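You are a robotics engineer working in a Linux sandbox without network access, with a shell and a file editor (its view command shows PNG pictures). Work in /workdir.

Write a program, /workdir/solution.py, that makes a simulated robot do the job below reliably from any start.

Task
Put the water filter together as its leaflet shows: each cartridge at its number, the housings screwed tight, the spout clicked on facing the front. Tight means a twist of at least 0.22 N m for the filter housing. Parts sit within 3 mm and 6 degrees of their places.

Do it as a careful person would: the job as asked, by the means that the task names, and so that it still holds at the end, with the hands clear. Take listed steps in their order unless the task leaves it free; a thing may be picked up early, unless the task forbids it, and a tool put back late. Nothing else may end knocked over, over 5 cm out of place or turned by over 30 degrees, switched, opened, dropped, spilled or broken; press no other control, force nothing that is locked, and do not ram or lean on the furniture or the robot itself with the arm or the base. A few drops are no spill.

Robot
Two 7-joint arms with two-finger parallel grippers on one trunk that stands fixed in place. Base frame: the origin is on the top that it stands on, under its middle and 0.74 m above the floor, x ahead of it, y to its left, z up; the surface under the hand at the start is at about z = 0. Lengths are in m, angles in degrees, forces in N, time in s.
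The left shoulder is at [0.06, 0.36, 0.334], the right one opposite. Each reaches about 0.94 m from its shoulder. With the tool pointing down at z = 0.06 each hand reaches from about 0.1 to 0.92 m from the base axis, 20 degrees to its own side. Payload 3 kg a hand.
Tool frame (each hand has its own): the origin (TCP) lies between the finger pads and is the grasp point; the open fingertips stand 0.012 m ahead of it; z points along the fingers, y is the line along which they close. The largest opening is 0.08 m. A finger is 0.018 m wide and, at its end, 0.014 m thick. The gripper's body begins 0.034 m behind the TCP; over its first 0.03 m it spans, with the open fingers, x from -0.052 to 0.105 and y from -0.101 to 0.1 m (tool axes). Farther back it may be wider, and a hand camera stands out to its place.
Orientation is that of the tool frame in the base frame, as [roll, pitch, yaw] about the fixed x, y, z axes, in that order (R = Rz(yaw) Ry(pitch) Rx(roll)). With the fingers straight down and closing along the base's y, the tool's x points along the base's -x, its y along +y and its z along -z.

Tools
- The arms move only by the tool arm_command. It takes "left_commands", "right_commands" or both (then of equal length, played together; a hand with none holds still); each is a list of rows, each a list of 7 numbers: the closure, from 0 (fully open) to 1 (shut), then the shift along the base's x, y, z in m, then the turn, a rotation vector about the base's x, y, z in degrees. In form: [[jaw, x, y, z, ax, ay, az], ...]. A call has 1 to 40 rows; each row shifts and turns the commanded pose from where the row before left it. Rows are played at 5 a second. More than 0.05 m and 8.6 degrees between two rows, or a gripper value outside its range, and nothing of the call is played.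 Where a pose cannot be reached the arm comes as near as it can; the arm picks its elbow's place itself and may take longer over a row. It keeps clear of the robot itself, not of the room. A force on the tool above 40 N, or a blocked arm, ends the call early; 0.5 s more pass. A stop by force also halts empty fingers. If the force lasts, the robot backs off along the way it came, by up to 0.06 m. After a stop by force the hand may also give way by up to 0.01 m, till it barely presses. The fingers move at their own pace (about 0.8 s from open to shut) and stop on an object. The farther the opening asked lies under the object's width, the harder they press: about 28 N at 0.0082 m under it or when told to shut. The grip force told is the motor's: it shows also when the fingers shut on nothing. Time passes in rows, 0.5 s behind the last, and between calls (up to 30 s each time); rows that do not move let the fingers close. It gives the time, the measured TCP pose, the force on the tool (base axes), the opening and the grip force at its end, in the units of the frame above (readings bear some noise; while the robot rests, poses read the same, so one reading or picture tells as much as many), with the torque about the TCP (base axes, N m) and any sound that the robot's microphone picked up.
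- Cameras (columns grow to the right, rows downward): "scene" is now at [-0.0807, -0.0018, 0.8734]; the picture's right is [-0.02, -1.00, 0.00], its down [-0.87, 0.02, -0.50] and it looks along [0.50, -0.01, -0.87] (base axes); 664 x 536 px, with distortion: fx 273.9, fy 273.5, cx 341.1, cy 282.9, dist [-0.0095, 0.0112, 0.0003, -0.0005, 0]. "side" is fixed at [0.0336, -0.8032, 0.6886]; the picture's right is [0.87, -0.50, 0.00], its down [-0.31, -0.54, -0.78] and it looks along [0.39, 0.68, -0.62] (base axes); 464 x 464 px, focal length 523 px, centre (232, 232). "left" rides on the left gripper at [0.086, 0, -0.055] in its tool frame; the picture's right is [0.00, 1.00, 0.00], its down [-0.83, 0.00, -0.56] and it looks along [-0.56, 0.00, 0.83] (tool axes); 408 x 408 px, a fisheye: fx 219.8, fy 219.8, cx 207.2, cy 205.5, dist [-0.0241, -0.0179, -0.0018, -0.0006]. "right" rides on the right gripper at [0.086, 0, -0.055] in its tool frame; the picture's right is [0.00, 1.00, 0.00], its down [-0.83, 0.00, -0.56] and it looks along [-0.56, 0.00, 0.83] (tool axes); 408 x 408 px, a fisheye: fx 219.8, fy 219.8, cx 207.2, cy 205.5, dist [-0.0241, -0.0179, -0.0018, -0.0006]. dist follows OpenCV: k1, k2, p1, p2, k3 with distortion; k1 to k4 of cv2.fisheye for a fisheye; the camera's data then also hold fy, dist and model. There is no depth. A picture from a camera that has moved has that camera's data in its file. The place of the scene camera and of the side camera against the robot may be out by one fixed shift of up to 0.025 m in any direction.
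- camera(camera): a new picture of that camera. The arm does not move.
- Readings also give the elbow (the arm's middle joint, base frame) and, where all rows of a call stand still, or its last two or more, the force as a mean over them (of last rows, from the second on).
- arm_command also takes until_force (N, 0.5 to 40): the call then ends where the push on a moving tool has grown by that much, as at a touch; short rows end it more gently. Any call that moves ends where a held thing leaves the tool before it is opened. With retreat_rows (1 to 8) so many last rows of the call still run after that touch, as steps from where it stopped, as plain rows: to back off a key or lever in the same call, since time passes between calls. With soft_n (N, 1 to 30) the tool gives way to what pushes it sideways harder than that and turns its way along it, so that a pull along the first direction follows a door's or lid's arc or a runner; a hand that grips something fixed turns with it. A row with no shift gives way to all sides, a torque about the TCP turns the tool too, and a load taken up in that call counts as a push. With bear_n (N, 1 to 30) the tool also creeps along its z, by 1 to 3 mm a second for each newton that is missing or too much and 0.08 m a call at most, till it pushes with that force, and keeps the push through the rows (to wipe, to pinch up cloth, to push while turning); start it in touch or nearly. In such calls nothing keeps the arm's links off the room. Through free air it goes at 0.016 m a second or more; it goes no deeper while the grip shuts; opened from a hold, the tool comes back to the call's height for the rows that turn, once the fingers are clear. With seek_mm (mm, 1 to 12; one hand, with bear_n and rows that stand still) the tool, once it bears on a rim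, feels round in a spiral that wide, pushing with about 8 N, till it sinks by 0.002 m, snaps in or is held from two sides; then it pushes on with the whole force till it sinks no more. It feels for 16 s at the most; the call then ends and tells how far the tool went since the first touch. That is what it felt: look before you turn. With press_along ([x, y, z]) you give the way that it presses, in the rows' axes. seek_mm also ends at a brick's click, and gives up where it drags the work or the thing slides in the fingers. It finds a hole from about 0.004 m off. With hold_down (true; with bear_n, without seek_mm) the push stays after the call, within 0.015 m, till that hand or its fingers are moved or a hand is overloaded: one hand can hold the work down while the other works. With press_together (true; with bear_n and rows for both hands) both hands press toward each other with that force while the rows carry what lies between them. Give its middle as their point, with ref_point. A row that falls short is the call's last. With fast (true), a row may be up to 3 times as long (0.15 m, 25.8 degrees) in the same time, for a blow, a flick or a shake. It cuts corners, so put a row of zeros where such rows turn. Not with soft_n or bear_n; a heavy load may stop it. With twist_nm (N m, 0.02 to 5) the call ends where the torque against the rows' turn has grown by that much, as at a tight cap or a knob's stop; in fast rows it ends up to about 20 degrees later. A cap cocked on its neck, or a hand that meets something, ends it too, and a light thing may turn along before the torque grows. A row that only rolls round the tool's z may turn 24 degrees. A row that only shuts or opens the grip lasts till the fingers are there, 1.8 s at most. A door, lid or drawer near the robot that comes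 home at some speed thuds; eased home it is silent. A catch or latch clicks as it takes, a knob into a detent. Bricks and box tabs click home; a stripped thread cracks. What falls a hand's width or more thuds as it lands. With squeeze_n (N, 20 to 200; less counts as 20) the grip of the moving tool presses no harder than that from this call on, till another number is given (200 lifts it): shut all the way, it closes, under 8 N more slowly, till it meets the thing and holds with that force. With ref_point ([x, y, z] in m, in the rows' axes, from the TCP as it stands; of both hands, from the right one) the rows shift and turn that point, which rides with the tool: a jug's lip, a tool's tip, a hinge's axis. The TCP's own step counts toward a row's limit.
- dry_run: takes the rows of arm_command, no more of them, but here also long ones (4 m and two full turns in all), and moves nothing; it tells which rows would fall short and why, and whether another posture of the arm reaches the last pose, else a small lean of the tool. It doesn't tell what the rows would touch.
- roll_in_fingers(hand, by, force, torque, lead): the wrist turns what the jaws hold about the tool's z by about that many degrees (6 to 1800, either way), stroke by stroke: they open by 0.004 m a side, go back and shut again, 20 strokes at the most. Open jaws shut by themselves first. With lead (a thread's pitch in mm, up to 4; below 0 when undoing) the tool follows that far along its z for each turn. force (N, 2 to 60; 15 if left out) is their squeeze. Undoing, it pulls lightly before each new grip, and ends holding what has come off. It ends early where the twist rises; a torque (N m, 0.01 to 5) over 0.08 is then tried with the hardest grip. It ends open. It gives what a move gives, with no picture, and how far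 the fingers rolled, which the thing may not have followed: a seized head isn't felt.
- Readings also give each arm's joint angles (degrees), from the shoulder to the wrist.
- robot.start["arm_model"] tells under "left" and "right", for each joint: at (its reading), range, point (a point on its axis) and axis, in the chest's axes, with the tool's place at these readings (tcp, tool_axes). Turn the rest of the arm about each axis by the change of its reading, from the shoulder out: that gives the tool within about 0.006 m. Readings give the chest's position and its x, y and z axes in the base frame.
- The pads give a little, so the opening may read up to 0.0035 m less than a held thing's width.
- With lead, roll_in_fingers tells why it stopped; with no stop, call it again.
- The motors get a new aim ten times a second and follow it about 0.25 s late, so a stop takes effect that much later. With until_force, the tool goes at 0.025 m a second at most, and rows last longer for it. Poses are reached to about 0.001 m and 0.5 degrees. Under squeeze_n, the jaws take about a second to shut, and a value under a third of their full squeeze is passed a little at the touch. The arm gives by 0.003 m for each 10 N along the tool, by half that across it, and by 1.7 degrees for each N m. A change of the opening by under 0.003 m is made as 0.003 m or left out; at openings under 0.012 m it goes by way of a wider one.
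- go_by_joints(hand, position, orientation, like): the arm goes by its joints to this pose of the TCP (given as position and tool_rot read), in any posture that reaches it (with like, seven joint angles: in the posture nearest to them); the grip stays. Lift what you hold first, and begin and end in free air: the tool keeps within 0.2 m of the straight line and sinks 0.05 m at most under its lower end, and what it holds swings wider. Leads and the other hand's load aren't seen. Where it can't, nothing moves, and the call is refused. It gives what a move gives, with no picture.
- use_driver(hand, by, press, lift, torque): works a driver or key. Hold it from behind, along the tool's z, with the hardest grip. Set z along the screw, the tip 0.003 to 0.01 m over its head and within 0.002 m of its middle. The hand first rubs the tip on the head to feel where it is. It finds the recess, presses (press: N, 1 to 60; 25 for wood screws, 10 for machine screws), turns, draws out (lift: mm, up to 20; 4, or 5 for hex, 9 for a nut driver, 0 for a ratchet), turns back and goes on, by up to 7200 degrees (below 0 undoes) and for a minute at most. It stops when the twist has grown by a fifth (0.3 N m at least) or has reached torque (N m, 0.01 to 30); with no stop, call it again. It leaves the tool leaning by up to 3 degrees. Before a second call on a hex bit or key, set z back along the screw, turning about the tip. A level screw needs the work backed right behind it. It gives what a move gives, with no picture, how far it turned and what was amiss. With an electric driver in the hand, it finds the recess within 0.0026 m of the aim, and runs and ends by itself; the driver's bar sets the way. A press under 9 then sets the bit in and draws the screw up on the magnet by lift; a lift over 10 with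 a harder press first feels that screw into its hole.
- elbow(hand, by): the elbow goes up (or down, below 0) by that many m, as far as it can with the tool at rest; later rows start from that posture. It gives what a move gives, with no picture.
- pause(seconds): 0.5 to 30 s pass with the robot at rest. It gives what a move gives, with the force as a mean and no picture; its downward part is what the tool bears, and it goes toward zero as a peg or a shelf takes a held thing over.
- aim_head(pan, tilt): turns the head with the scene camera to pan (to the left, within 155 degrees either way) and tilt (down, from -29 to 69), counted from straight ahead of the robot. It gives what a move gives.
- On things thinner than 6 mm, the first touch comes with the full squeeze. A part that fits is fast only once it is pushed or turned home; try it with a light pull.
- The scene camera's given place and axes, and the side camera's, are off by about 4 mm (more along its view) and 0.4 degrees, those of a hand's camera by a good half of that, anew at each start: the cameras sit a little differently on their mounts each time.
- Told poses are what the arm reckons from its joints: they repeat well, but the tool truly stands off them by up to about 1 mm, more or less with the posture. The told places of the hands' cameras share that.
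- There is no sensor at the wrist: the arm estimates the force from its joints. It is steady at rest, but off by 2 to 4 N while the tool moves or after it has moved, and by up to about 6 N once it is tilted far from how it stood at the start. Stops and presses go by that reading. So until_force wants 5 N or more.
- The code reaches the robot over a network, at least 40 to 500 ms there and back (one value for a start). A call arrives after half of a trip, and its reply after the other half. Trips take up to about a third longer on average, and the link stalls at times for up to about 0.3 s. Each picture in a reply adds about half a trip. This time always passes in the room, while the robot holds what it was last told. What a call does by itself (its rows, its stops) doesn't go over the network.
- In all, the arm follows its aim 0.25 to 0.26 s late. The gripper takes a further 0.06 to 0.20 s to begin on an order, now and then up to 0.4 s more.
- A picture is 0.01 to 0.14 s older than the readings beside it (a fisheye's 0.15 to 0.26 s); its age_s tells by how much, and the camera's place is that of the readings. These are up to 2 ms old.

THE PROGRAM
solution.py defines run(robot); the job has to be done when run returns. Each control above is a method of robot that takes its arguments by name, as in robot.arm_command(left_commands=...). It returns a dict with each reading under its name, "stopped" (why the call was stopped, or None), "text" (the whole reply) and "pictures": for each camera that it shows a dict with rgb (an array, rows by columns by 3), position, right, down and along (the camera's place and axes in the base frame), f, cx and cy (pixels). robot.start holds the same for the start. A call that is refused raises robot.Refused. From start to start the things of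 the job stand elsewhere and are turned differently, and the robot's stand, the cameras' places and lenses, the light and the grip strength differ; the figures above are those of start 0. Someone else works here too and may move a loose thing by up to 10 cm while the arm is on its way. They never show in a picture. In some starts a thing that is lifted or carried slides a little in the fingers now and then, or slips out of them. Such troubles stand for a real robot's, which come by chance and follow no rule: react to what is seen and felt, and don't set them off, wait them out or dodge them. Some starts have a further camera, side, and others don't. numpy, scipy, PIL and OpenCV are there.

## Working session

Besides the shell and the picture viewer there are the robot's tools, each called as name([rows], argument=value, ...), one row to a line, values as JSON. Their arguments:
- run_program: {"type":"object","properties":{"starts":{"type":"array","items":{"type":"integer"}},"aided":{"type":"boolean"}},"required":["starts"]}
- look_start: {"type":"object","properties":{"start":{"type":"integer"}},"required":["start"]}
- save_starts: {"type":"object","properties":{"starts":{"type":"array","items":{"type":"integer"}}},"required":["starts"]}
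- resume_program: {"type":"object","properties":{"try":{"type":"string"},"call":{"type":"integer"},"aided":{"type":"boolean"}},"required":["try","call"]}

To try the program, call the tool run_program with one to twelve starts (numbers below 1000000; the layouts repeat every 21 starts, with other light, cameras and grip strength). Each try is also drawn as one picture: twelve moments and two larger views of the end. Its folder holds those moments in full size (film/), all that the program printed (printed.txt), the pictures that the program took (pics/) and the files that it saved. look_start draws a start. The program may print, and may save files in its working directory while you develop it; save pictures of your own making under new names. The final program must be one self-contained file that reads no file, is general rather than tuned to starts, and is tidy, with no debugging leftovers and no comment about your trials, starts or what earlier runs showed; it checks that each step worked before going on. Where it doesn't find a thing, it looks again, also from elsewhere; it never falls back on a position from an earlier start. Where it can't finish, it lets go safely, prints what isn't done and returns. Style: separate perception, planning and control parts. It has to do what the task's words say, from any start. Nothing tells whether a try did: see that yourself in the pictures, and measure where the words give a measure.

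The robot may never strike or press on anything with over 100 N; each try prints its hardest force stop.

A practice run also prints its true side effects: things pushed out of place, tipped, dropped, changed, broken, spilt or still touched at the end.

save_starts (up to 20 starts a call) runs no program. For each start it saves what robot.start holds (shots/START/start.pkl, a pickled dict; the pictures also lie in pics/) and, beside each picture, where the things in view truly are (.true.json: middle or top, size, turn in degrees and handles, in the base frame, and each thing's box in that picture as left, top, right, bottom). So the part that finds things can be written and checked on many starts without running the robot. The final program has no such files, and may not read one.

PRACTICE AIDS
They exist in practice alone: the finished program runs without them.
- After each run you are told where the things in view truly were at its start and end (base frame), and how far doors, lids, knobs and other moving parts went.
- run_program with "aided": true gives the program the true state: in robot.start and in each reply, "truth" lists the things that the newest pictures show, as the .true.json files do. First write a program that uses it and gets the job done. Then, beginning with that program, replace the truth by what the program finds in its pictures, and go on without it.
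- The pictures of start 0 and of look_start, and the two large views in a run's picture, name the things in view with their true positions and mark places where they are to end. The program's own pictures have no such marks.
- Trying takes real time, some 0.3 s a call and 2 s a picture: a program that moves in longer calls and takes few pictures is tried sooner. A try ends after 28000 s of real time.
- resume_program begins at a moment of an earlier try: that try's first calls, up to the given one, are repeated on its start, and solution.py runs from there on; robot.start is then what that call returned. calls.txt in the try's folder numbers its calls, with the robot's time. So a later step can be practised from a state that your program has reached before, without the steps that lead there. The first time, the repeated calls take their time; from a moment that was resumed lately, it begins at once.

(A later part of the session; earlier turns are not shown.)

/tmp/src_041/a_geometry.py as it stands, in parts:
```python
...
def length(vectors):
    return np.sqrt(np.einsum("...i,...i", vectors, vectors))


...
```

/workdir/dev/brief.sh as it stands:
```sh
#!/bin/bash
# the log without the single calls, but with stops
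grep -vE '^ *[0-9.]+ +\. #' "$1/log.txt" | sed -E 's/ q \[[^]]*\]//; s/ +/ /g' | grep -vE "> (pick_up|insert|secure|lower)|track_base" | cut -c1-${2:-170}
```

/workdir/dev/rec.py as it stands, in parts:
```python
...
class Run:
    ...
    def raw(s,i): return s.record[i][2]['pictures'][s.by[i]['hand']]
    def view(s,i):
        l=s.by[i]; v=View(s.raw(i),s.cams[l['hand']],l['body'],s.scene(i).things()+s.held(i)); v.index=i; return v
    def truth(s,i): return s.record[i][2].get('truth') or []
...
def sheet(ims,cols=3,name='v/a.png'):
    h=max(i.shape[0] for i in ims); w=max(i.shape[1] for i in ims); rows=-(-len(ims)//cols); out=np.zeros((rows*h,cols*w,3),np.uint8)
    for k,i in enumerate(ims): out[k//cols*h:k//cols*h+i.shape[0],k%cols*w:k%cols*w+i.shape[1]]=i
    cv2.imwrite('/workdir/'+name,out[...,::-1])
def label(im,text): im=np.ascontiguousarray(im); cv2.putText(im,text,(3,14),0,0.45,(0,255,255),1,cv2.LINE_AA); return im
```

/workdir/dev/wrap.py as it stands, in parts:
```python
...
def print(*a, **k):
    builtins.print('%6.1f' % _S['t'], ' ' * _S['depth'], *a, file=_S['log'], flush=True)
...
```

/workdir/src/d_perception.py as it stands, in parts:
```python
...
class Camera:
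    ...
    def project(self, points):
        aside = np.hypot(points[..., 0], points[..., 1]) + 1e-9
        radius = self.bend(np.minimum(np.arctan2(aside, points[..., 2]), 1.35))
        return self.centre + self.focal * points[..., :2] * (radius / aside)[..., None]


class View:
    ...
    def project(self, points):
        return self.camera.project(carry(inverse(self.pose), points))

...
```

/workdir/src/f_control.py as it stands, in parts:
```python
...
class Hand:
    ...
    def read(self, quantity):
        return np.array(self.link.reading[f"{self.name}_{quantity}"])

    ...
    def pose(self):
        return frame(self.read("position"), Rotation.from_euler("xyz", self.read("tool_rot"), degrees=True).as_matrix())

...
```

run_program(starts=[14,15,16,17,18,19], aided=true)

```text
start 14: the program ran to its end; ended at 2463 s after 1031 calls; force stops 2, the hardest at 62 N; side effects: filter seal1 on the floor; filter end2 is still touched; picture: runs/042_start14/film.png
truly, at the start (base frame, m): sealing ring middle [0.374, 0.275, 0.021], turned -90.0 degrees; sediment cartridge middle [0.502, 0.405, 0.048], turned -76.0 degrees; end cap middle [0.523, -0.281, 0.007], turned 76.0 degrees; sealing ring middle [0.446, 0.275, 0.021], turned -90.0 degrees; carbon cartridge middle [0.293, 0.273, 0.048], turned -89.0 degrees; end cap middle [0.224, -0.238, 0.007], turned -123.0 degrees; sealing ring middle [0.518, 0.275, 0.021], turned -90.0 degrees; block cartridge middle [0.421, 0.372, 0.048], turned 179.0 degrees; end cap middle [0.621, -0.109, 0.007], turned 109.0 degrees; filter housing middle [0.343, -0.19, 0.026], turned 172.0 degrees; filter housing middle [0.454, -0.195, 0.052], turned -76.0 degrees; filter housing middle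 [0.534, -0.164, 0.052], turned -88.0 degrees; filter spout middle [0.485, -0.002, 0.031], turned -149.0 degrees; filter leaflet middle [0.668, 0.202, 0.133], turned -90.0 degrees; seal rest middle [0.446, 0.275, 0.009], turned -90.0 degrees; water filter base middle [0.37, 0.057, 0.03], turned -90.0 degrees
truly, at the end (base frame, m): sealing ring middle [-0.339, 1.815, -0.714], turned 121.0 degrees; sediment cartridge middle [0.37, 0.162, 0.086], turned 101.0 degrees; end cap middle [0.323, 0.117, 0.045], turned 103.0 degrees; sealing ring middle [0.37, 0.163, 0.041], turned -112.0 degrees; carbon cartridge middle [0.37, 0.071, 0.086], turned 59.0 degrees; end cap middle [0.457, 0.419, 0.353], turned 144.0 degrees; sealing ring middle [0.371, 0.073, 0.041], turned -111.0 degrees; block cartridge middle [0.37, -0.018, 0.086], turned 11.0 degrees; end cap middle [0.371, 0.162, 0.132], turned 108.0 degrees; filter housing middle [0.336, -0.239, 0.026], turned -98.0 degrees; filter housing middle [0.454, -0.195, 0.052], turned -76.0 degrees; filter housing middle [0.534, -0.164, 0.052], turned -88.0 degrees; filter spout middle [0.485, -0.002, 0.031], turned -149.0 degrees; seal rest middle [0.447, 0.274, 0.009], turned -90.0 degrees; water filter base middle [0.37, 0.057, 0.03], turned -90.0 degrees; filter leaflet middle [0.669, 0.202, 0.133], turned -90.0 degrees

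start 15: the program ran to its end; ended at 2350 s after 1200 calls; force stops 2, the hardest at 44 N; side effects: none; picture: runs/042_start15/film.png
truly, at the start (base frame, m): sealing ring middle [0.224, 0.24, 0.021], turned -95.0 degrees; sediment cartridge middle [0.377, 0.311, 0.048], turned -87.0 degrees; end cap middle [0.161, -0.266, 0.007], turned -66.0 degrees; sealing ring middle [0.295, 0.234, 0.021], turned -95.0 degrees; carbon cartridge middle [0.286, 0.328, 0.048], turned -31.0 degrees; end cap middle [0.428, -0.343, 0.007], turned 153.0 degrees; sealing ring middle [0.367, 0.229, 0.021], turned -95.0 degrees; block cartridge middle [0.186, 0.475, 0.048], turned 84.0 degrees; end cap middle [0.314, -0.4, 0.007], turned -112.0 degrees; filter housing middle [0.235, -0.254, 0.052], turned -93.0 degrees; filter housing middle [0.327, -0.25, 0.026], turned -147.0 degrees; filter housing middle [0.397, -0.106, 0.026], turned 72.0 degrees; filter spout middle [0.385, 0.034, 0.031], turned 174.0 degrees; filter leaflet middle [0.571, 0.165, 0.133], turned -93.0 degrees; water filter base middle [0.27, 0.007, 0.03], turned -90.0 degrees
truly, at the end (base frame, m): sealing ring middle [0.271, -0.075, 0.04], turned -55.0 degrees; sediment cartridge middle [0.272, 0.105, 0.086], turned 104.0 degrees; sealing ring middle [0.271, 0.015, 0.04], turned 164.0 degrees; carbon cartridge middle [0.272, 0.015, 0.086], turned 125.0 degrees; end cap middle [0.273, 0.106, 0.133], turned 168.0 degrees; sealing ring middle [0.272, 0.105, 0.041], turned -96.0 degrees; block cartridge middle [0.271, -0.075, 0.086], turned 38.0 degrees; end cap middle [0.272, 0.016, 0.132], turned -82.0 degrees; filter housing middle [0.271, 0.105, 0.095], turned -69.0 degrees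; filter housing middle [0.271, -0.075, 0.095], turned -58.0 degrees; filter housing middle [0.271, 0.015, 0.095], turned -52.0 degrees; filter spout middle [0.247, -0.139, 0.069], turned -90.0 degrees; filter leaflet middle [0.571, 0.165, 0.133], turned -93.0 degrees; seal rest middle [0.296, 0.232, 0.009], turned -94.0 degrees

start 16: the program ran to its end; ended at 2108 s after 990 calls; force stops 0; side effects: none; picture: runs/042_start16/film.png
truly, at the start (base frame, m): sealing ring middle [0.309, 0.13, 0.021], turned -89.0 degrees; sediment cartridge middle [0.471, 0.213, 0.048], turned 153.0 degrees; end cap middle [0.524, -0.514, 0.007], turned -125.0 degrees; sealing ring middle [0.381, 0.131, 0.021], turned -89.0 degrees; carbon cartridge middle [0.322, 0.253, 0.048], turned -149.0 degrees; end cap middle [0.169, -0.202, 0.007], turned -144.0 degrees; sealing ring middle [0.453, 0.133, 0.021], turned -89.0 degrees; block cartridge middle [0.37, 0.375, 0.048], turned -51.0 degrees; end cap middle [0.207, -0.392, 0.007], turned -137.0 degrees; filter housing middle [0.305, -0.331, 0.052], turned -92.0 degrees; filter housing middle [0.393, -0.358, 0.026], turned -91.0 degrees; filter housing middle [0.572, -0.237, 0.052], turned -91.0 degrees; filter spout middle [0.488, -0.079, 0.031], turned -147.0 degrees; filter leaflet middle [0.651, 0.068, 0.133], turned -91.0 degrees; seal rest middle [0.381, 0.131, 0.009], turned -89.0 degrees
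truly, at the end (base frame, m): sealing ring middle [0.32, -0.169, 0.04], turned -96.0 degrees; sediment cartridge middle [0.319, 0.011, 0.086], turned 139.0 degrees; end cap middle [0.32, 0.011, 0.132], turned 14.0 degrees; sealing ring middle [0.319, 0.01, 0.04], turned -134.0 degrees; carbon cartridge middle [0.32, -0.079, 0.086], turned 168.0 degrees; end cap middle [0.321, -0.079, 0.132], turned -153.0 degrees; sealing ring middle [0.32, -0.079, 0.04], turned -105.0 degrees; block cartridge middle [0.32, -0.169, 0.086], turned 145.0 degrees; end cap middle [0.32, -0.17, 0.132], turned -92.0 degrees; filter housing middle [0.32, -0.079, 0.095], turned -143.0 degrees; filter housing middle [0.32, -0.169, 0.095], turned 31.0 degrees; filter housing middle [0.32, 0.011, 0.095], turned -83.0 degrees; filter spout middle [0.295, -0.232, 0.069], turned -92.0 degrees

start 17: the program ran to its end; ended at 5543 s after 2037 calls; force stops 0; side effects: filter bowl2 on the floor; picture: runs/042_start17/film.png
truly, at the start (base frame, m): sealing ring middle [0.261, 0.239, 0.021], turned -87.0 degrees; sediment cartridge middle [0.316, 0.374, 0.048], turned -74.0 degrees; end cap middle [0.347, -0.408, 0.007], turned 18.0 degrees; sealing ring middle [0.333, 0.242, 0.021], turned -87.0 degrees; carbon cartridge middle [0.231, 0.328, 0.048], turned -96.0 degrees; end cap middle [0.102, -0.072, 0.007], turned 114.0 degrees; sealing ring middle [0.405, 0.246, 0.021], turned -87.0 degrees; block cartridge middle [0.379, 0.435, 0.048], turned -75.0 degrees; end cap middle [0.173, -0.182, 0.007], turned 118.0 degrees; filter housing middle [0.258, -0.214, 0.026], turned -141.0 degrees; filter housing middle [0.344, -0.225, 0.052], turned -84.0 degrees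; filter housing middle [0.466, -0.245, 0.026], turned -56.0 degrees; filter spout middle [0.409, -0.005, 0.031], turned -163.0 degrees; filter leaflet middle [0.583, 0.101, 0.133], turned -94.0 degrees; seal rest middle [0.333, 0.242, 0.009], turned -87.0 degrees; water filter base middle [0.27, 0.007, 0.03], turned -90.0 degrees
truly, at the end (base frame, m): sealing ring middle [0.27, 0.022, 0.04], turned -104.0 degrees; sediment cartridge middle [0.27, 0.112, 0.086], turned -76.0 degrees; end cap middle [0.27, 0.112, 0.132], turned 74.0 degrees; sealing ring middle [0.286, 0.183, 0.017], turned -130.0 degrees; carbon cartridge middle [0.27, 0.021, 0.086], turned -33.0 degrees; end cap middle [0.27, 0.021, 0.132], turned 100.0 degrees; sealing ring middle [0.269, 0.112, 0.04], turned -83.0 degrees; block cartridge middle [0.27, -0.069, 0.086], turned 70.0 degrees; end cap middle [0.175, -0.185, 0.007], turned 119.0 degrees; filter housing middle [0.27, 0.022, 0.095], turned 125.0 degrees; filter housing middle [-0.058, -0.766, -0.714], turned -74.0 degrees; filter housing middle [0.269, 0.112, 0.095], turned -90.0 degrees; filter spout middle [0.246, -0.132, 0.069], turned -91.0 degrees; seal rest middle [0.333, 0.243, 0.009], turned -87.0 degrees; filter leaflet middle [0.583, 0.101, 0.133], turned -94.0 degrees

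start 18: the program ran to its end; ended at 3613 s after 1710 calls; force stops 1, the hardest at 40 N; side effects: none; picture: runs/042_start18/film.png
truly, at the start (base frame, m): sealing ring middle [0.361, 0.233, 0.021], turned -91.0 degrees; sediment cartridge middle [0.366, 0.323, 0.048], turned -116.0 degrees; end cap middle [0.356, -0.404, 0.007], turned 138.0 degrees; sealing ring middle [0.433, 0.231, 0.021], turned -91.0 degrees; carbon cartridge middle [0.238, 0.343, 0.048], turned -35.0 degrees; end cap middle [0.235, -0.228, 0.007], turned 172.0 degrees; sealing ring middle [0.505, 0.23, 0.021], turned -91.0 degrees; block cartridge middle [0.376, 0.403, 0.048], turned -5.0 degrees; end cap middle [0.479, -0.306, 0.007], turned -157.0 degrees; filter housing middle [0.354, -0.219, 0.052], turned -94.0 degrees; filter housing middle [0.445, -0.219, 0.052], turned -75.0 degrees; filter housing middle [0.559, -0.224, 0.052], turned -78.0 degrees; filter spout middle [0.465, -0.101, 0.031], turned -173.0 degrees; filter leaflet middle [0.679, 0.102, 0.133], turned -94.0 degrees; water filter base middle [0.37, 0.007, 0.03], turned -90.0 degrees; seal rest middle [0.433, 0.231, 0.009], turned -91.0 degrees
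truly, at the end (base frame, m): sealing ring middle [0.367, 0.023, 0.04], turned -110.0 degrees; sediment cartridge middle [0.368, 0.112, 0.086], turned -179.0 degrees; end cap middle [0.367, 0.022, 0.132], turned -148.0 degrees; sealing ring middle [0.366, -0.068, 0.04], turned -12.0 degrees; carbon cartridge middle [0.367, 0.022, 0.086], turned 92.0 degrees; end cap middle [0.367, -0.068, 0.132], turned 121.0 degrees; sealing ring middle [0.367, 0.112, 0.04], turned -105.0 degrees; block cartridge middle [0.367, -0.068, 0.086], turned 74.0 degrees; end cap middle [0.369, 0.112, 0.132], turned -115.0 degrees; filter housing middle [0.367, 0.022, 0.095], turned -70.0 degrees; filter housing middle [0.368, 0.112, 0.095], turned -21.0 degrees; filter housing middle [0.366, -0.068, 0.095], turned 160.0 degrees; filter spout middle [0.341, -0.132, 0.069], turned -91.0 degrees; seal rest middle [0.439, 0.24, 0.009], turned -83.0 degrees

start 19: the program ran to its end; ended at 2925 s after 1254 calls; force stops 1, the hardest at 40 N; side effects: none; picture: runs/042_start19/film.png
truly, at the start (base frame, m): sealing ring middle [0.3, 0.305, 0.021], turned -97.0 degrees; sediment cartridge middle [0.402, 0.435, 0.048], turned -119.0 degrees; end cap middle [0.497, -0.204, 0.007], turned -35.0 degrees; sealing ring middle [0.371, 0.296, 0.021], turned -97.0 degrees; carbon cartridge middle [0.209, 0.402, 0.048], turned -91.0 degrees; end cap middle [0.232, -0.244, 0.007], turned -167.0 degrees; sealing ring middle [0.443, 0.287, 0.021], turned -97.0 degrees; block cartridge middle [0.522, 0.506, 0.048], turned -168.0 degrees; end cap middle [0.429, -0.379, 0.007], turned -134.0 degrees; filter housing middle [0.157, -0.078, 0.052], turned -83.0 degrees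; filter housing middle [0.442, -0.048, 0.052], turned -67.0 degrees; filter housing middle [0.353, -0.214, 0.052], turned -41.0 degrees; filter spout middle [0.485, 0.075, 0.031], turned -135.0 degrees; filter leaflet middle [0.653, 0.215, 0.133], turned -87.0 degrees; water filter base middle [0.32, 0.057, 0.03], turned -90.0 degrees; seal rest middle [0.371, 0.296, 0.009], turned -97.0 degrees
truly, at the end (base frame, m): sealing ring middle [0.321, -0.016, 0.041], turned -53.0 degrees; sediment cartridge middle [0.319, 0.164, 0.086], turned -118.0 degrees; sealing ring middle [0.32, 0.073, 0.04], turned 34.0 degrees; carbon cartridge middle [0.32, 0.074, 0.086], turned -135.0 degrees; end cap middle [0.321, 0.074, 0.132], turned 146.0 degrees; sealing ring middle [0.318, 0.164, 0.04], turned -134.0 degrees; block cartridge middle [0.322, -0.016, 0.086], turned 66.0 degrees; end cap middle [0.498, -0.101, 0.02], turned -150.0 degrees; filter housing middle [0.32, 0.073, 0.095], turned -89.0 degrees; filter housing middle [0.318, 0.163, 0.095], turned -38.0 degrees; filter housing middle [0.322, -0.017, 0.095], turned -177.0 degrees; filter spout middle [0.314, -0.075, 0.075], turned -30.0 degrees; seal rest middle [0.371, 0.297, 0.009], turned -97.0 degrees; filter leaflet middle [0.653, 0.215, 0.133], turned -87.0 degrees
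```

```bash
cd /workdir && cat > dev/drops.py <<'EOF'
# one line a drop: where it fell, how it lay by the next survey, what was found, what went wrong after
import sys,re
for run in sys.argv[1:]:
    print('==',run); L=open(run+'/log.txt').read().split('\n'); out=None; kind=None
    def flush():
        if out: print(' '.join(out))
    for n,l in enumerate(L):
        m=re.match(r' *([\d.]+) +(.*)',l)
        if not m: continue
        t,s=m.groups()
        if s.startswith('> complete'): flush(); out=None; seat=s[11:]; kind=seat if 'cartridge' in seat else seat.split()[0]; looked=False; ev=[]
        elif s.startswith('DROP'): out=(out or [])+['%4.0f %s %s'%(float(t),seat,s.split()[1])]; looked=False
        elif s.startswith('= find_parts') and out and not looked:
            looked=True; k=n+1; found=[]
            while not re.match(r' *[\d.]+ ',L[k]):
                x=re.match(r' *(.*?) at \[(.*?)\] lean ([\d.]+).*?(?:err \[(.*?)\] true tilt (\d+))?',L[k]); y=re.search(r'err \[(.*?)\] true tilt (\d+)',L[k])
                if x and x[1]==kind and y:
                    p=[round(float(v)) for v in x[2].split()]; e=sum(float(v)**2 for v in y[1].split())**.5
                    if e>3 or abs(float(x[3])-int(y[2]))>5 or int(y[2])>3 or p[2]>{'ring':22,'cap':8}.get(kind,53): found.append('z%d l%.0f/%s e%.0f'%(p[2],float(x[3]),y[2],e))
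                k+=1
            out.append('['+'; '.join(found)+']')
        elif s.startswith('> rake'): (out or []).append('RAKE')
        elif s.startswith('> set_down'): (out or []).append('STAGE')
        elif s.startswith('SKIP'): out=(out or ['     '+seat])+['SKIP']
        elif re.match(r'(ring \d|cartridge \d|cap \d|housing \d|spout|Stopped|Clearing up): ',s) and 'on purpose' not in s or 'Traceback' in s:
            msg=re.sub(r'^[^:]*: ','',s); msg=re.sub(r'stopped.*hand\): |the |;.*','',msg)[:34]
            out=out or ['%4.0f %s'%(float(t),seat)]
            if out[-1].startswith('<'+msg): out[-1]+='+'
            else: out.append('<'+msg+'>')
    flush()
EOF
python3 dev/drops.py runs/042_start1{4,5,6,7,8,9}
```

```text
== runs/042_start14
  97 ring 1 down []
 229 ring 2 down []
 363 ring 3 travel <part is not on its seat> [] <no ring is within reach>+++ SKIP
 581 cartridge 1 lift [z17 l90/86 e3] STAGE RAKE <cartridge 1 has moved> STAGE
 780 cartridge 2 travel [z16 l93/90 e1] RAKE RAKE RAKE RAKE RAKE RAKE <part could not be got into a grip > RAKE RAKE STAGE
1574 cartridge 3 travel [z17 l90/90 e1] STAGE
1740 cap 1 travel [z7 l0/180 e1; z8 l20/0 e2]
1843 cap 2 <there is no room around cap> 1867 cap 2 travel [z7 l0/180 e0; z7 l0/180 e1] <part does not go on>
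2156 cap 3 <no cap is within reach> [z7 l0/180 e1] 2232 cap 3 travel [z45 l0/180 e1] <part does not go on> <no cap is within reach>++ SKIP
2462 housing 1 <Traceback (most recent call last):>
== runs/042_start15
  92 ring 1 lift []
 244 ring 2 lift []
 379 ring 3 lift []
 502 cartridge 1 travel [z17 l90/90 e0] STAGE
 676 cartridge 2 travel [z17 l90/90 e0] STAGE STAGE
 881 cartridge 3 down []
 978 cap 1 travel []
1104 cap 2 lift []
1315 housing 1 lift [z26 l90/90 e1; z26 l90/90 e1]
1773 housing 3 lift [z26 l90/90 e1] STAGE <right arm cannot make its reach> STAGE <housing is not down and tight>
2165 spout lift [z13 l94/95 e3] STAGE STAGE STAGE STAGE
== runs/042_start16
  99 ring 1 lift []
 239 ring 2 lift []
 388 ring 3 lift [] <right arm was held thing left tool>
 618 cartridge 1 lift []
 756 cartridge 2 down []
 855 cartridge 3 down []
 941 cap 1 <cap has moved>  965 cap 1 lift [z7 l21/0 e3; z6 l18/0 e3; z8 l20/0 e2]
1074 cap 2 <cap has moved> <right hand was force on tool chang> <left hand was force on tool change> [z9 l31/0 e2; z7 l27/0 e1] <cap has moved>
1196 cap 3 <no cap is within reach> []
1334 housing 1 <right hand was held thing left too> [z26 l90/90 e1]
1774 housing 3 travel [z26 l90/90 e5]
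2002 spout travel [z13 l94/95 e3]
== runs/042_start17
 108 ring 1 travel []
 276 ring 2 travel [z2 l0/67 e27]
 397 ring 3 <no ring is within reach> [z2 l0/67 e26] <no ring is within reach> RAKE RAKE RAKE RAKE RAKE RAKE <part could not be got into a grip > RAKE RAKE RAKE RAKE RAKE RAKE <part could not be got into a grip > RAKE RAKE RAKE RAKE RAKE RAKE <part could not be got into a grip > RAKE RAKE RAKE RAKE RAKE RAKE <part could not be got into a grip > SKIP
2659 cartridge 1 lift []
2809 cartridge 2 lift [z17 l90/90 e0] STAGE
3013 cartridge 3 lift [z17 l90/90 e0] RAKE RAKE STAGE <left arm cannot make its reach> STAGE <go_by_joints was refused: it found> RAKE <there is no place for cartridge 3> STAGE <cartridge 3 did not reach table> STAGE
3606 cap 1 lift [z10 l24/0 e3; z9 l21/0 e2]
3778 cap 3 <there is no room around cap>+ <cap has moved> [] 3867 cap 3 lift [z8 l25/0 e2] <cap has moved> <there is no room around cap> SKIP
3996 housing 1 lift [z26 l90/90 e1; z26 l90/90 e0]
4282 housing 2 travel [z26 l90/90 e1] STAGE STAGE STAGE STAGE STAGE STAGE <part could not be got into a grip > STAGE <housing has moved>
4832 housing 3 <no housing is within reach> [] <no housing is within reach>++++ SKIP
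5020 spout lift [z13 l94/95 e3] <spout is no longer where it was> STAGE STAGE STAGE STAGE STAGE STAGE <part could not be got into a grip > STAGE STAGE STAGE STAGE
== runs/042_start18
  89 ring 1 lift []
 235 ring 2 travel [z25 l66/66 e1]
 757 ring 3 lift
 807 cartridge 1 <left hand was held thing left tool> []  881 cartridge 1 travel [z65 l10/0 e8]
1003 cartridge 2 lift [z17 l90/90 e1]
1134 cartridge 3 travel [z17 l90/90 e1]
1358 cap 3 travel [] STAGE
1500 housing 1 lift [z58 l1/0 e6]
1712 housing 2 travel [z26 l90/90 e1]
2170 spout lift [z13 l94/95 e26] RAKE RAKE RAKE RAKE RAKE RAKE <part could not be got into a grip > RAKE RAKE RAKE RAKE RAKE RAKE <part could not be got into a grip > RAKE RAKE RAKE RAKE RAKE RAKE <part could not be got into a grip > RAKE RAKE STAGE STAGE STAGE STAGE <part could not be got into a grip >
== runs/042_start19
  96 ring 1 travel [z50 l19/20 e2]
 248 ring 2 travel [z6 l8/8 e1]
 387 ring 3 lift []
 538 cartridge 1 lift []
 680 cartridge 2 down [z17 l90/90 e1] STAGE RAKE RAKE RAKE RAKE STAGE <part could not be got into a grip > <cartridge 2 has moved> STAGE <go_by_joints was refused: it found> STAGE
1299 cartridge 3 lift []
1478 cap 2 travel [z20 l90/90 e0; z9 l24/0 e2]
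1697 cap 3 <part does not go on>++ [] <part does not go on>++ SKIP STAGE
2155 housing 1 lift []
2576 housing 3 travel [z26 l90/90 e1]
2809 spout down [] <no spout is within reach>++++ SKIP
```

```bash
cd /workdir && grep -A30 Traceback runs/042_start14/log.txt | grep -vE "^\s+(try|r = |return|\^)" | tail -12 | cut -c1-170; cat > dev/q26.py <<'EOF'
exec(open('/workdir/dev/rec.py').read())
ims=[]
for run in ('runs/042_start14','runs/042_start19','runs/042_start18'):
    r=Run(run); n=0
    for l in r.looks:
        i=l['index']
        if not (l['stack'] and (l['stack'][-1].startswith('survey') and l['tool'][2,3]<0.25 and l['survey']>1 or l['stack'][-1].startswith(('pick_up cap','insert cap')))): continue
        v=None
        for x in r.truth(i):
            if 'end cap' in x['name'] and x['tilt']>30:
                v=v or r.view(i); c=np.array(x['centre']); p=v.project(c[None])[0].round().astype(int); d=length(v.pose[:3,3]-c); h=int(220*0.035/d)
                if d>0.36 or not (10<p[0]<400 and 10<p[1]<400): continue
                im=np.pad(r.raw(i)['rgb'],((200,200),(200,200),(0,0)))[p[1]+200-h:p[1]+200+h,p[0]+200-h:p[0]+200+h]
                ims.append((run,label(cv2.resize(im,(150,150),interpolation=cv2.INTER_CUBIC),'%d %.2f t%d'%(i,d,x['tilt']))))
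    del r
out=[]
for run in sorted(set(a for a,b in ims)):
    mine=[b for a,b in ims if a==run]; out+=[mine[k] for k in np.unique(np.linspace(0,len(mine)-1,16 if '14' in run else 8).astype(int))]
sheet(out,8)
EOF
OPENBLAS_NUM_THREADS=1 timeout 500 python3 dev/q26.py
```

```text
    self.crew.survey()
    ~~~~~~~~~~~~~~~~^^
  File "solution.py", line 2298, in g
             ~^^^^^^^^^^^^^^^
  File "solution.py", line 1861, in survey
    self.scene.find_parts(views, [thing.kind for thing in self.held()])
    ~~~~~~~~~~~~~~~~~~~~~^^^^^^^^^^^^^^^^^^^^^^^^^^^^^^^^^^^^^^^^^^^^^^
  File "solution.py", line 2298, in g
             ~^^^^^^^^^^^^^^^
  File "solution.py", line 972, in find_parts
    wanted.remove(kind)
    ~~~~~~~~~~~~~^^^^^^
```

View /workdir/v/a.png

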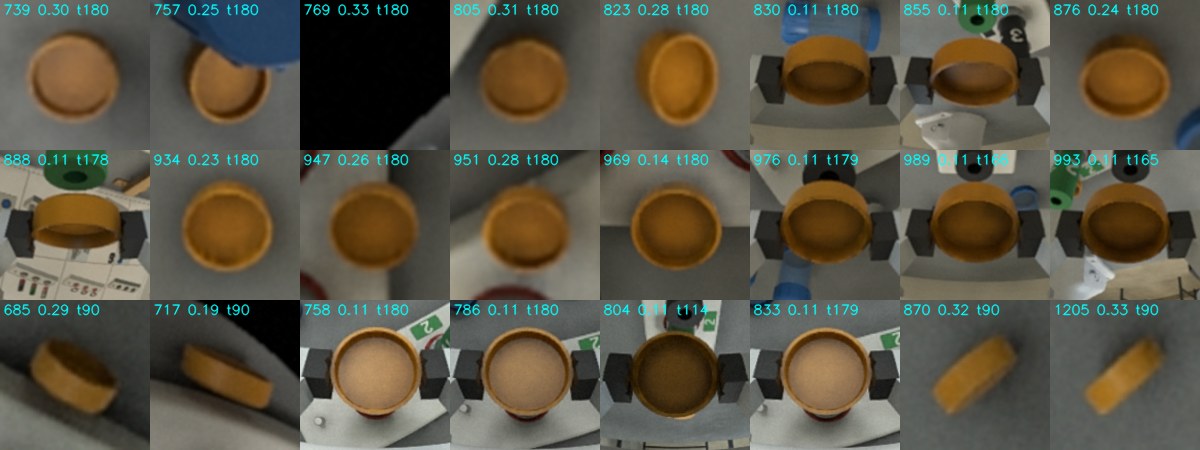

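```bash
cd /workdir && f() { dev/brief.sh runs/042_start$1 200 | awk -v a=$2 -v b=$3 '$1>=a && $1<=b' | grep -E "next_p|= track [a-z]|^ [0-9.]+ [a-z]+ ?[0-9]?: |DROP|> rake" | awk '/= track/{if(last=="t") next; last="t"} !/= track/{last=""} {print}' | sed -E "s/ cost [0-9]+>//; s/\([0-9.]+s\)//; s/\| err \[[^]]*\] true tilt/tt/; s/= //; s/ +/ /g; s/next_//" | cut -c1-110; }; f 17 4282 4832; echo; f 17 3013 3560; echo; f 19 680 1230
```

```text
4282.5 DROP travel housing at [ 308.3 -260.1 168.9]
4316.6 pick <right [ 325.1 -267.4 28.9] tilt 18 yaw -19 
4348.2 track housing at [ 329.7 -268.6 26. ] lean 90.0 tt 90 
4360.7 place <right [ 436.8 -221.2 28.2] tilt 18 yaw 15 False 
4373.6 pick <left [ 405.9 -229.2 28.7] tilt 24 yaw -165 
4391.5 track housing at [ 439.1 -220.3 26. ] lean 90.0 tt 90 
4404.6 place <left [ 405. -220.1 29.4] tilt 23 yaw 180 False 
4417.7 pick <left [ 403.9 -221. 28.7] tilt 24 yaw -180 
4428.7 track housing at [ 440.8 -219.4 26. ] lean 90.0 tt 90 
4442.0 place <left [ 405.4 -219.9 29. ] tilt 24 yaw -180 False 
4455.0 pick <left [ 405.3 -219.2 28.7] tilt 24 yaw 180 
4455.0 track housing at [ 441.2 -220.2 26. ] lean 90.0 tt 90 
4476.9 place <left [ 405.2 -220. 29.3] tilt 23 yaw 180 False 
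4490.0 pick <left [ 404.6 -220. 28.7] tilt 24 yaw -180 
4490.0 track housing at [ 440.4 -219.9 26. ] lean 90.0 tt 90 
4511.5 place <left [ 404.6 -220.1 29.8] tilt 24 yaw 180 False 
4524.4 pick <left [ 404.5 -220.4 28.7] tilt 24 yaw 180 
4524.4 track housing at [ 440.2 -219.7 26. ] lean 90.0 tt 90 
4545.9 place <left [ 404.4 -220.1 28.9] tilt 23 yaw -180 False 
4558.8 pick <left [ 405.4 -220.5 28.7] tilt -24 yaw 0 
4573.8 track housing at [ 439.9 -220.5 26. ] lean 90.0 tt 90 
4586.9 place <left [ 438.9 -215.5 91.1] tilt 69 yaw 103 False 
4607.9 pick <right [ 439.4 -219.9 91. ] tilt 0 yaw 60 
4617.5 track housing at [ 440.6 -223.7 52. ] lean 0.0 tt 0 
4653.4 pick <right [ 370.9 -223.2 91. ] tilt -0 yaw 90 
4678.5 track housing at [ 371.1 -223.3 52. ] lean 0.0 tt 0 
4691.8 place <right [269.3 21.5 134.2] tilt 0 yaw 105 True 

3013.1 DROP lift cartridge 3 at [400.9 120.5 143. ]
3045.2 pick <left [362.2 192.4 44.6] tilt 0 yaw -158 
3045.2 > rake <left [362.2 192.4 44.6] tilt 0 yaw -158
3084.0 track cartridge 3 at [361.9 192.1 16.8] lean 90.0 tt 90 
3136.3 pick <right [358.1 205.9 44.6] tilt 0 yaw -158 
3136.3 > rake <right [358.1 205.9 44.6] tilt 0 yaw -158
3171.2 track cartridge 3 at [363.8 193.1 16.8] lean 90.0 tt 90 
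3217.3 pick <left [364.3 189.6 19.8] tilt -0 yaw -30 
3255.3 track cartridge 3 at [367.3 185.7 16.8] lean 90.0 tt 90 
3267.7 place <left [341.9 405.6 20.3] tilt 1 yaw -105 False 
3275.0 place <left [416.1 404.4 20.3] tilt 1 yaw -45 False 
3289.3 pick <left [399.2 421.7 19.5] tilt -24 yaw -45 
3324.9 pick <left [483.7 400.5 13.6] tilt 0 yaw -0 
3324.9 > rake <left [483.7 400.5 13.6] tilt 0 yaw -0
3363.0 track cartridge 3 at [420.6 400.7 16.8] lean 90.0 tt 90 
3412.9 pick <right [398.8 396.4 19.3] tilt 35 yaw -62 
3449.9 track cartridge 3 at [400.7 393.8 16.8] lean 90.0 tt 90 
3469.9 place <right [338.9 403.7 17.7] tilt 40 yaw -74 False 
3485.1 place <right [339.1 403.5 17.8] tilt 39 yaw -74 False 
3501.3 pick <left [332.5 430.3 18.9] tilt 45 yaw 105 
3511.2 track cartridge 3 at [337.7 399.3 16.8] lean 90.0 tt 90 
3526.8 place <left [273.1 -69.6 117. ] tilt -45 yaw 156 True 

 680.5 DROP down cartridge 2 at [320.3 70.4 167.3]
 680.5 cartridge 2: dropped on purpose
 710.9 pick <right [451.4 -52. 91. ] tilt -0 yaw 30 
 745.1 track housing at [450.8 -51. 52. ] lean 0.0 tt 0 
 755.7 place <right [160.1 79.6 91.4] tilt -0 yaw 90 False 
 768.4 pick <right [410.2 -34.8 44.6] tilt 0 yaw 90 
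 768.4 > rake <right [410.2 -34.8 44.6] tilt 0 yaw 90
 777.7 track cartridge 2 at [403. -34.7 16.8] lean 90.0 tt 90 
 821.9 pick <left [413.8 -35.5 44.6] tilt 0 yaw -113 
 821.9 > rake <left [413.8 -35.5 44.6] tilt 0 yaw -113
 857.6 track cartridge 2 at [414.2 -36.9 16.8] lean 90.0 tt 90 
 903.5 pick <right [414.7 -37.5 44.6] tilt 0 yaw 67 
 903.5 > rake <right [414.7 -37.5 44.6] tilt 0 yaw 67
 935.8 track cartridge 2 at [413.7 -35.8 16.8] lean 90.0 tt 90 
 977.1 pick <right [414. -35.6 44.6] tilt 0 yaw 67 
 977.1 > rake <right [414. -35.6 44.6] tilt 0 yaw 67
1010.1 track cartridge 2 at [413.8 -36. 16.8] lean 90.0 tt 90 
1055.2 pick <right [424.5 -39.4 19.8] tilt 9 yaw 90 
1089.9 track cartridge 2 at [424.1 -43.8 16.8] lean 90.0 tt 90 
1100.8 place <right [480.2 -76. 21. ] tilt -0 yaw 90 False 
1111.5 pick <left [480. -48.2 19.3] tilt 35 yaw 90 
1120.0 track cartridge 2 at [503.4 -79.6 16.8] lean 90.0 tt 90 
1149.6 pick <left [502.4 -76.8 19.8] tilt 0 yaw -90 
1186.0 track cartridge 2 at [503. -81.9 16.8] lean 90.0 tt 90 
1196.5 place <left [323.9 464. 20. ] tilt 1 yaw -135 False 
1205.0 place <left [398.5 445.4 20. ] tilt 1 yaw -75 False 
1218.8 pick <left [391.7 470.5 18.9] tilt 45 yaw 105 
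1225.3 track cartridge 2 at [388.9 441.8 16.8] lean 90.0 tt 90 
```

```bash
cd /workdir; ls; wc -l src/*.py dev/*.py; cat build.sh; ls runs | tail -30
```

```text
__pycache__
build.sh
dev
last.sh
pics
runs
shots
solution.py
src
start0
truth_all.txt
util_truth.py
v
   166 src/a_geometry.py
   230 src/b_things.py
   125 src/c_robot.py
   516 src/d_perception.py
   545 src/e_planning.py
   394 src/f_control.py
   267 src/g_job.py
    34 dev/an10.py
    37 dev/an10b.py
    14 dev/an_screw.py
    19 dev/an_tight.py
    19 dev/an_wind.py
    36 dev/drop.py
    30 dev/drops.py
    24 dev/e1.py
    38 dev/e10.py
    46 dev/e11.py
    20 dev/e12.py
    30 dev/e13.py
    37 dev/e14.py
    63 dev/e15.py
    18 dev/e2.py
    16 dev/e3.py
    26 dev/e4.py
    26 dev/e5.py
    11 dev/e6.py
    29 dev/e7.py
    32 dev/e8.py
    50 dev/e9.py
     9 dev/ed.py
    14 dev/eval_hand.py
    21 dev/eval_survey.py
    41 dev/kin.py
    70 dev/lib0.py
    12 dev/moves.py
    45 dev/offline.py
     5 dev/only_survey.py
    18 dev/p1.py
    25 dev/p2.py
    27 dev/plan_run.py
    29 dev/plan_test.py
    18 dev/q1.py
    19 dev/q2.py
    13 dev/q20.py
    13 dev/q21.py
    20 dev/q22.py
    15 dev/q23.py
     6 dev/q24.py
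     8 dev/q25.py
    19 dev/q26.py
    16 dev/q3.py
    15 dev/q4.py
     8 dev/q5.py
     7 dev/q6.py
    16 dev/q7.py
     5 dev/q8.py
    33 dev/rec.py
    13 dev/replay.py
    10 dev/sub.py
    22 dev/t1.py
    16 dev/truthlib.py
    76 dev/vis.py
    85 dev/wrap.py
    26 dev/x1.py
    14 dev/x2.py
    13 dev/x3.py
  3720 total
#!/bin/bash
cd /workdir; cat src/[a-z]_*.py "$@" > solution.py; python -m py_compile solution.py && wc -l solution.py
030_start5
031_start1
032_start1
033_start5
034_start5
035_start5
036_start5
037_start0
037_start10
037_start2
037_start5
037_start7
037_start8
038_start5
039_start10
040_start10
041_start1
041_start11
041_start12
041_start13
041_start3
041_start4
041_start6
041_start9
042_start14
042_start15
042_start16
042_start17
042_start18
042_start19
```

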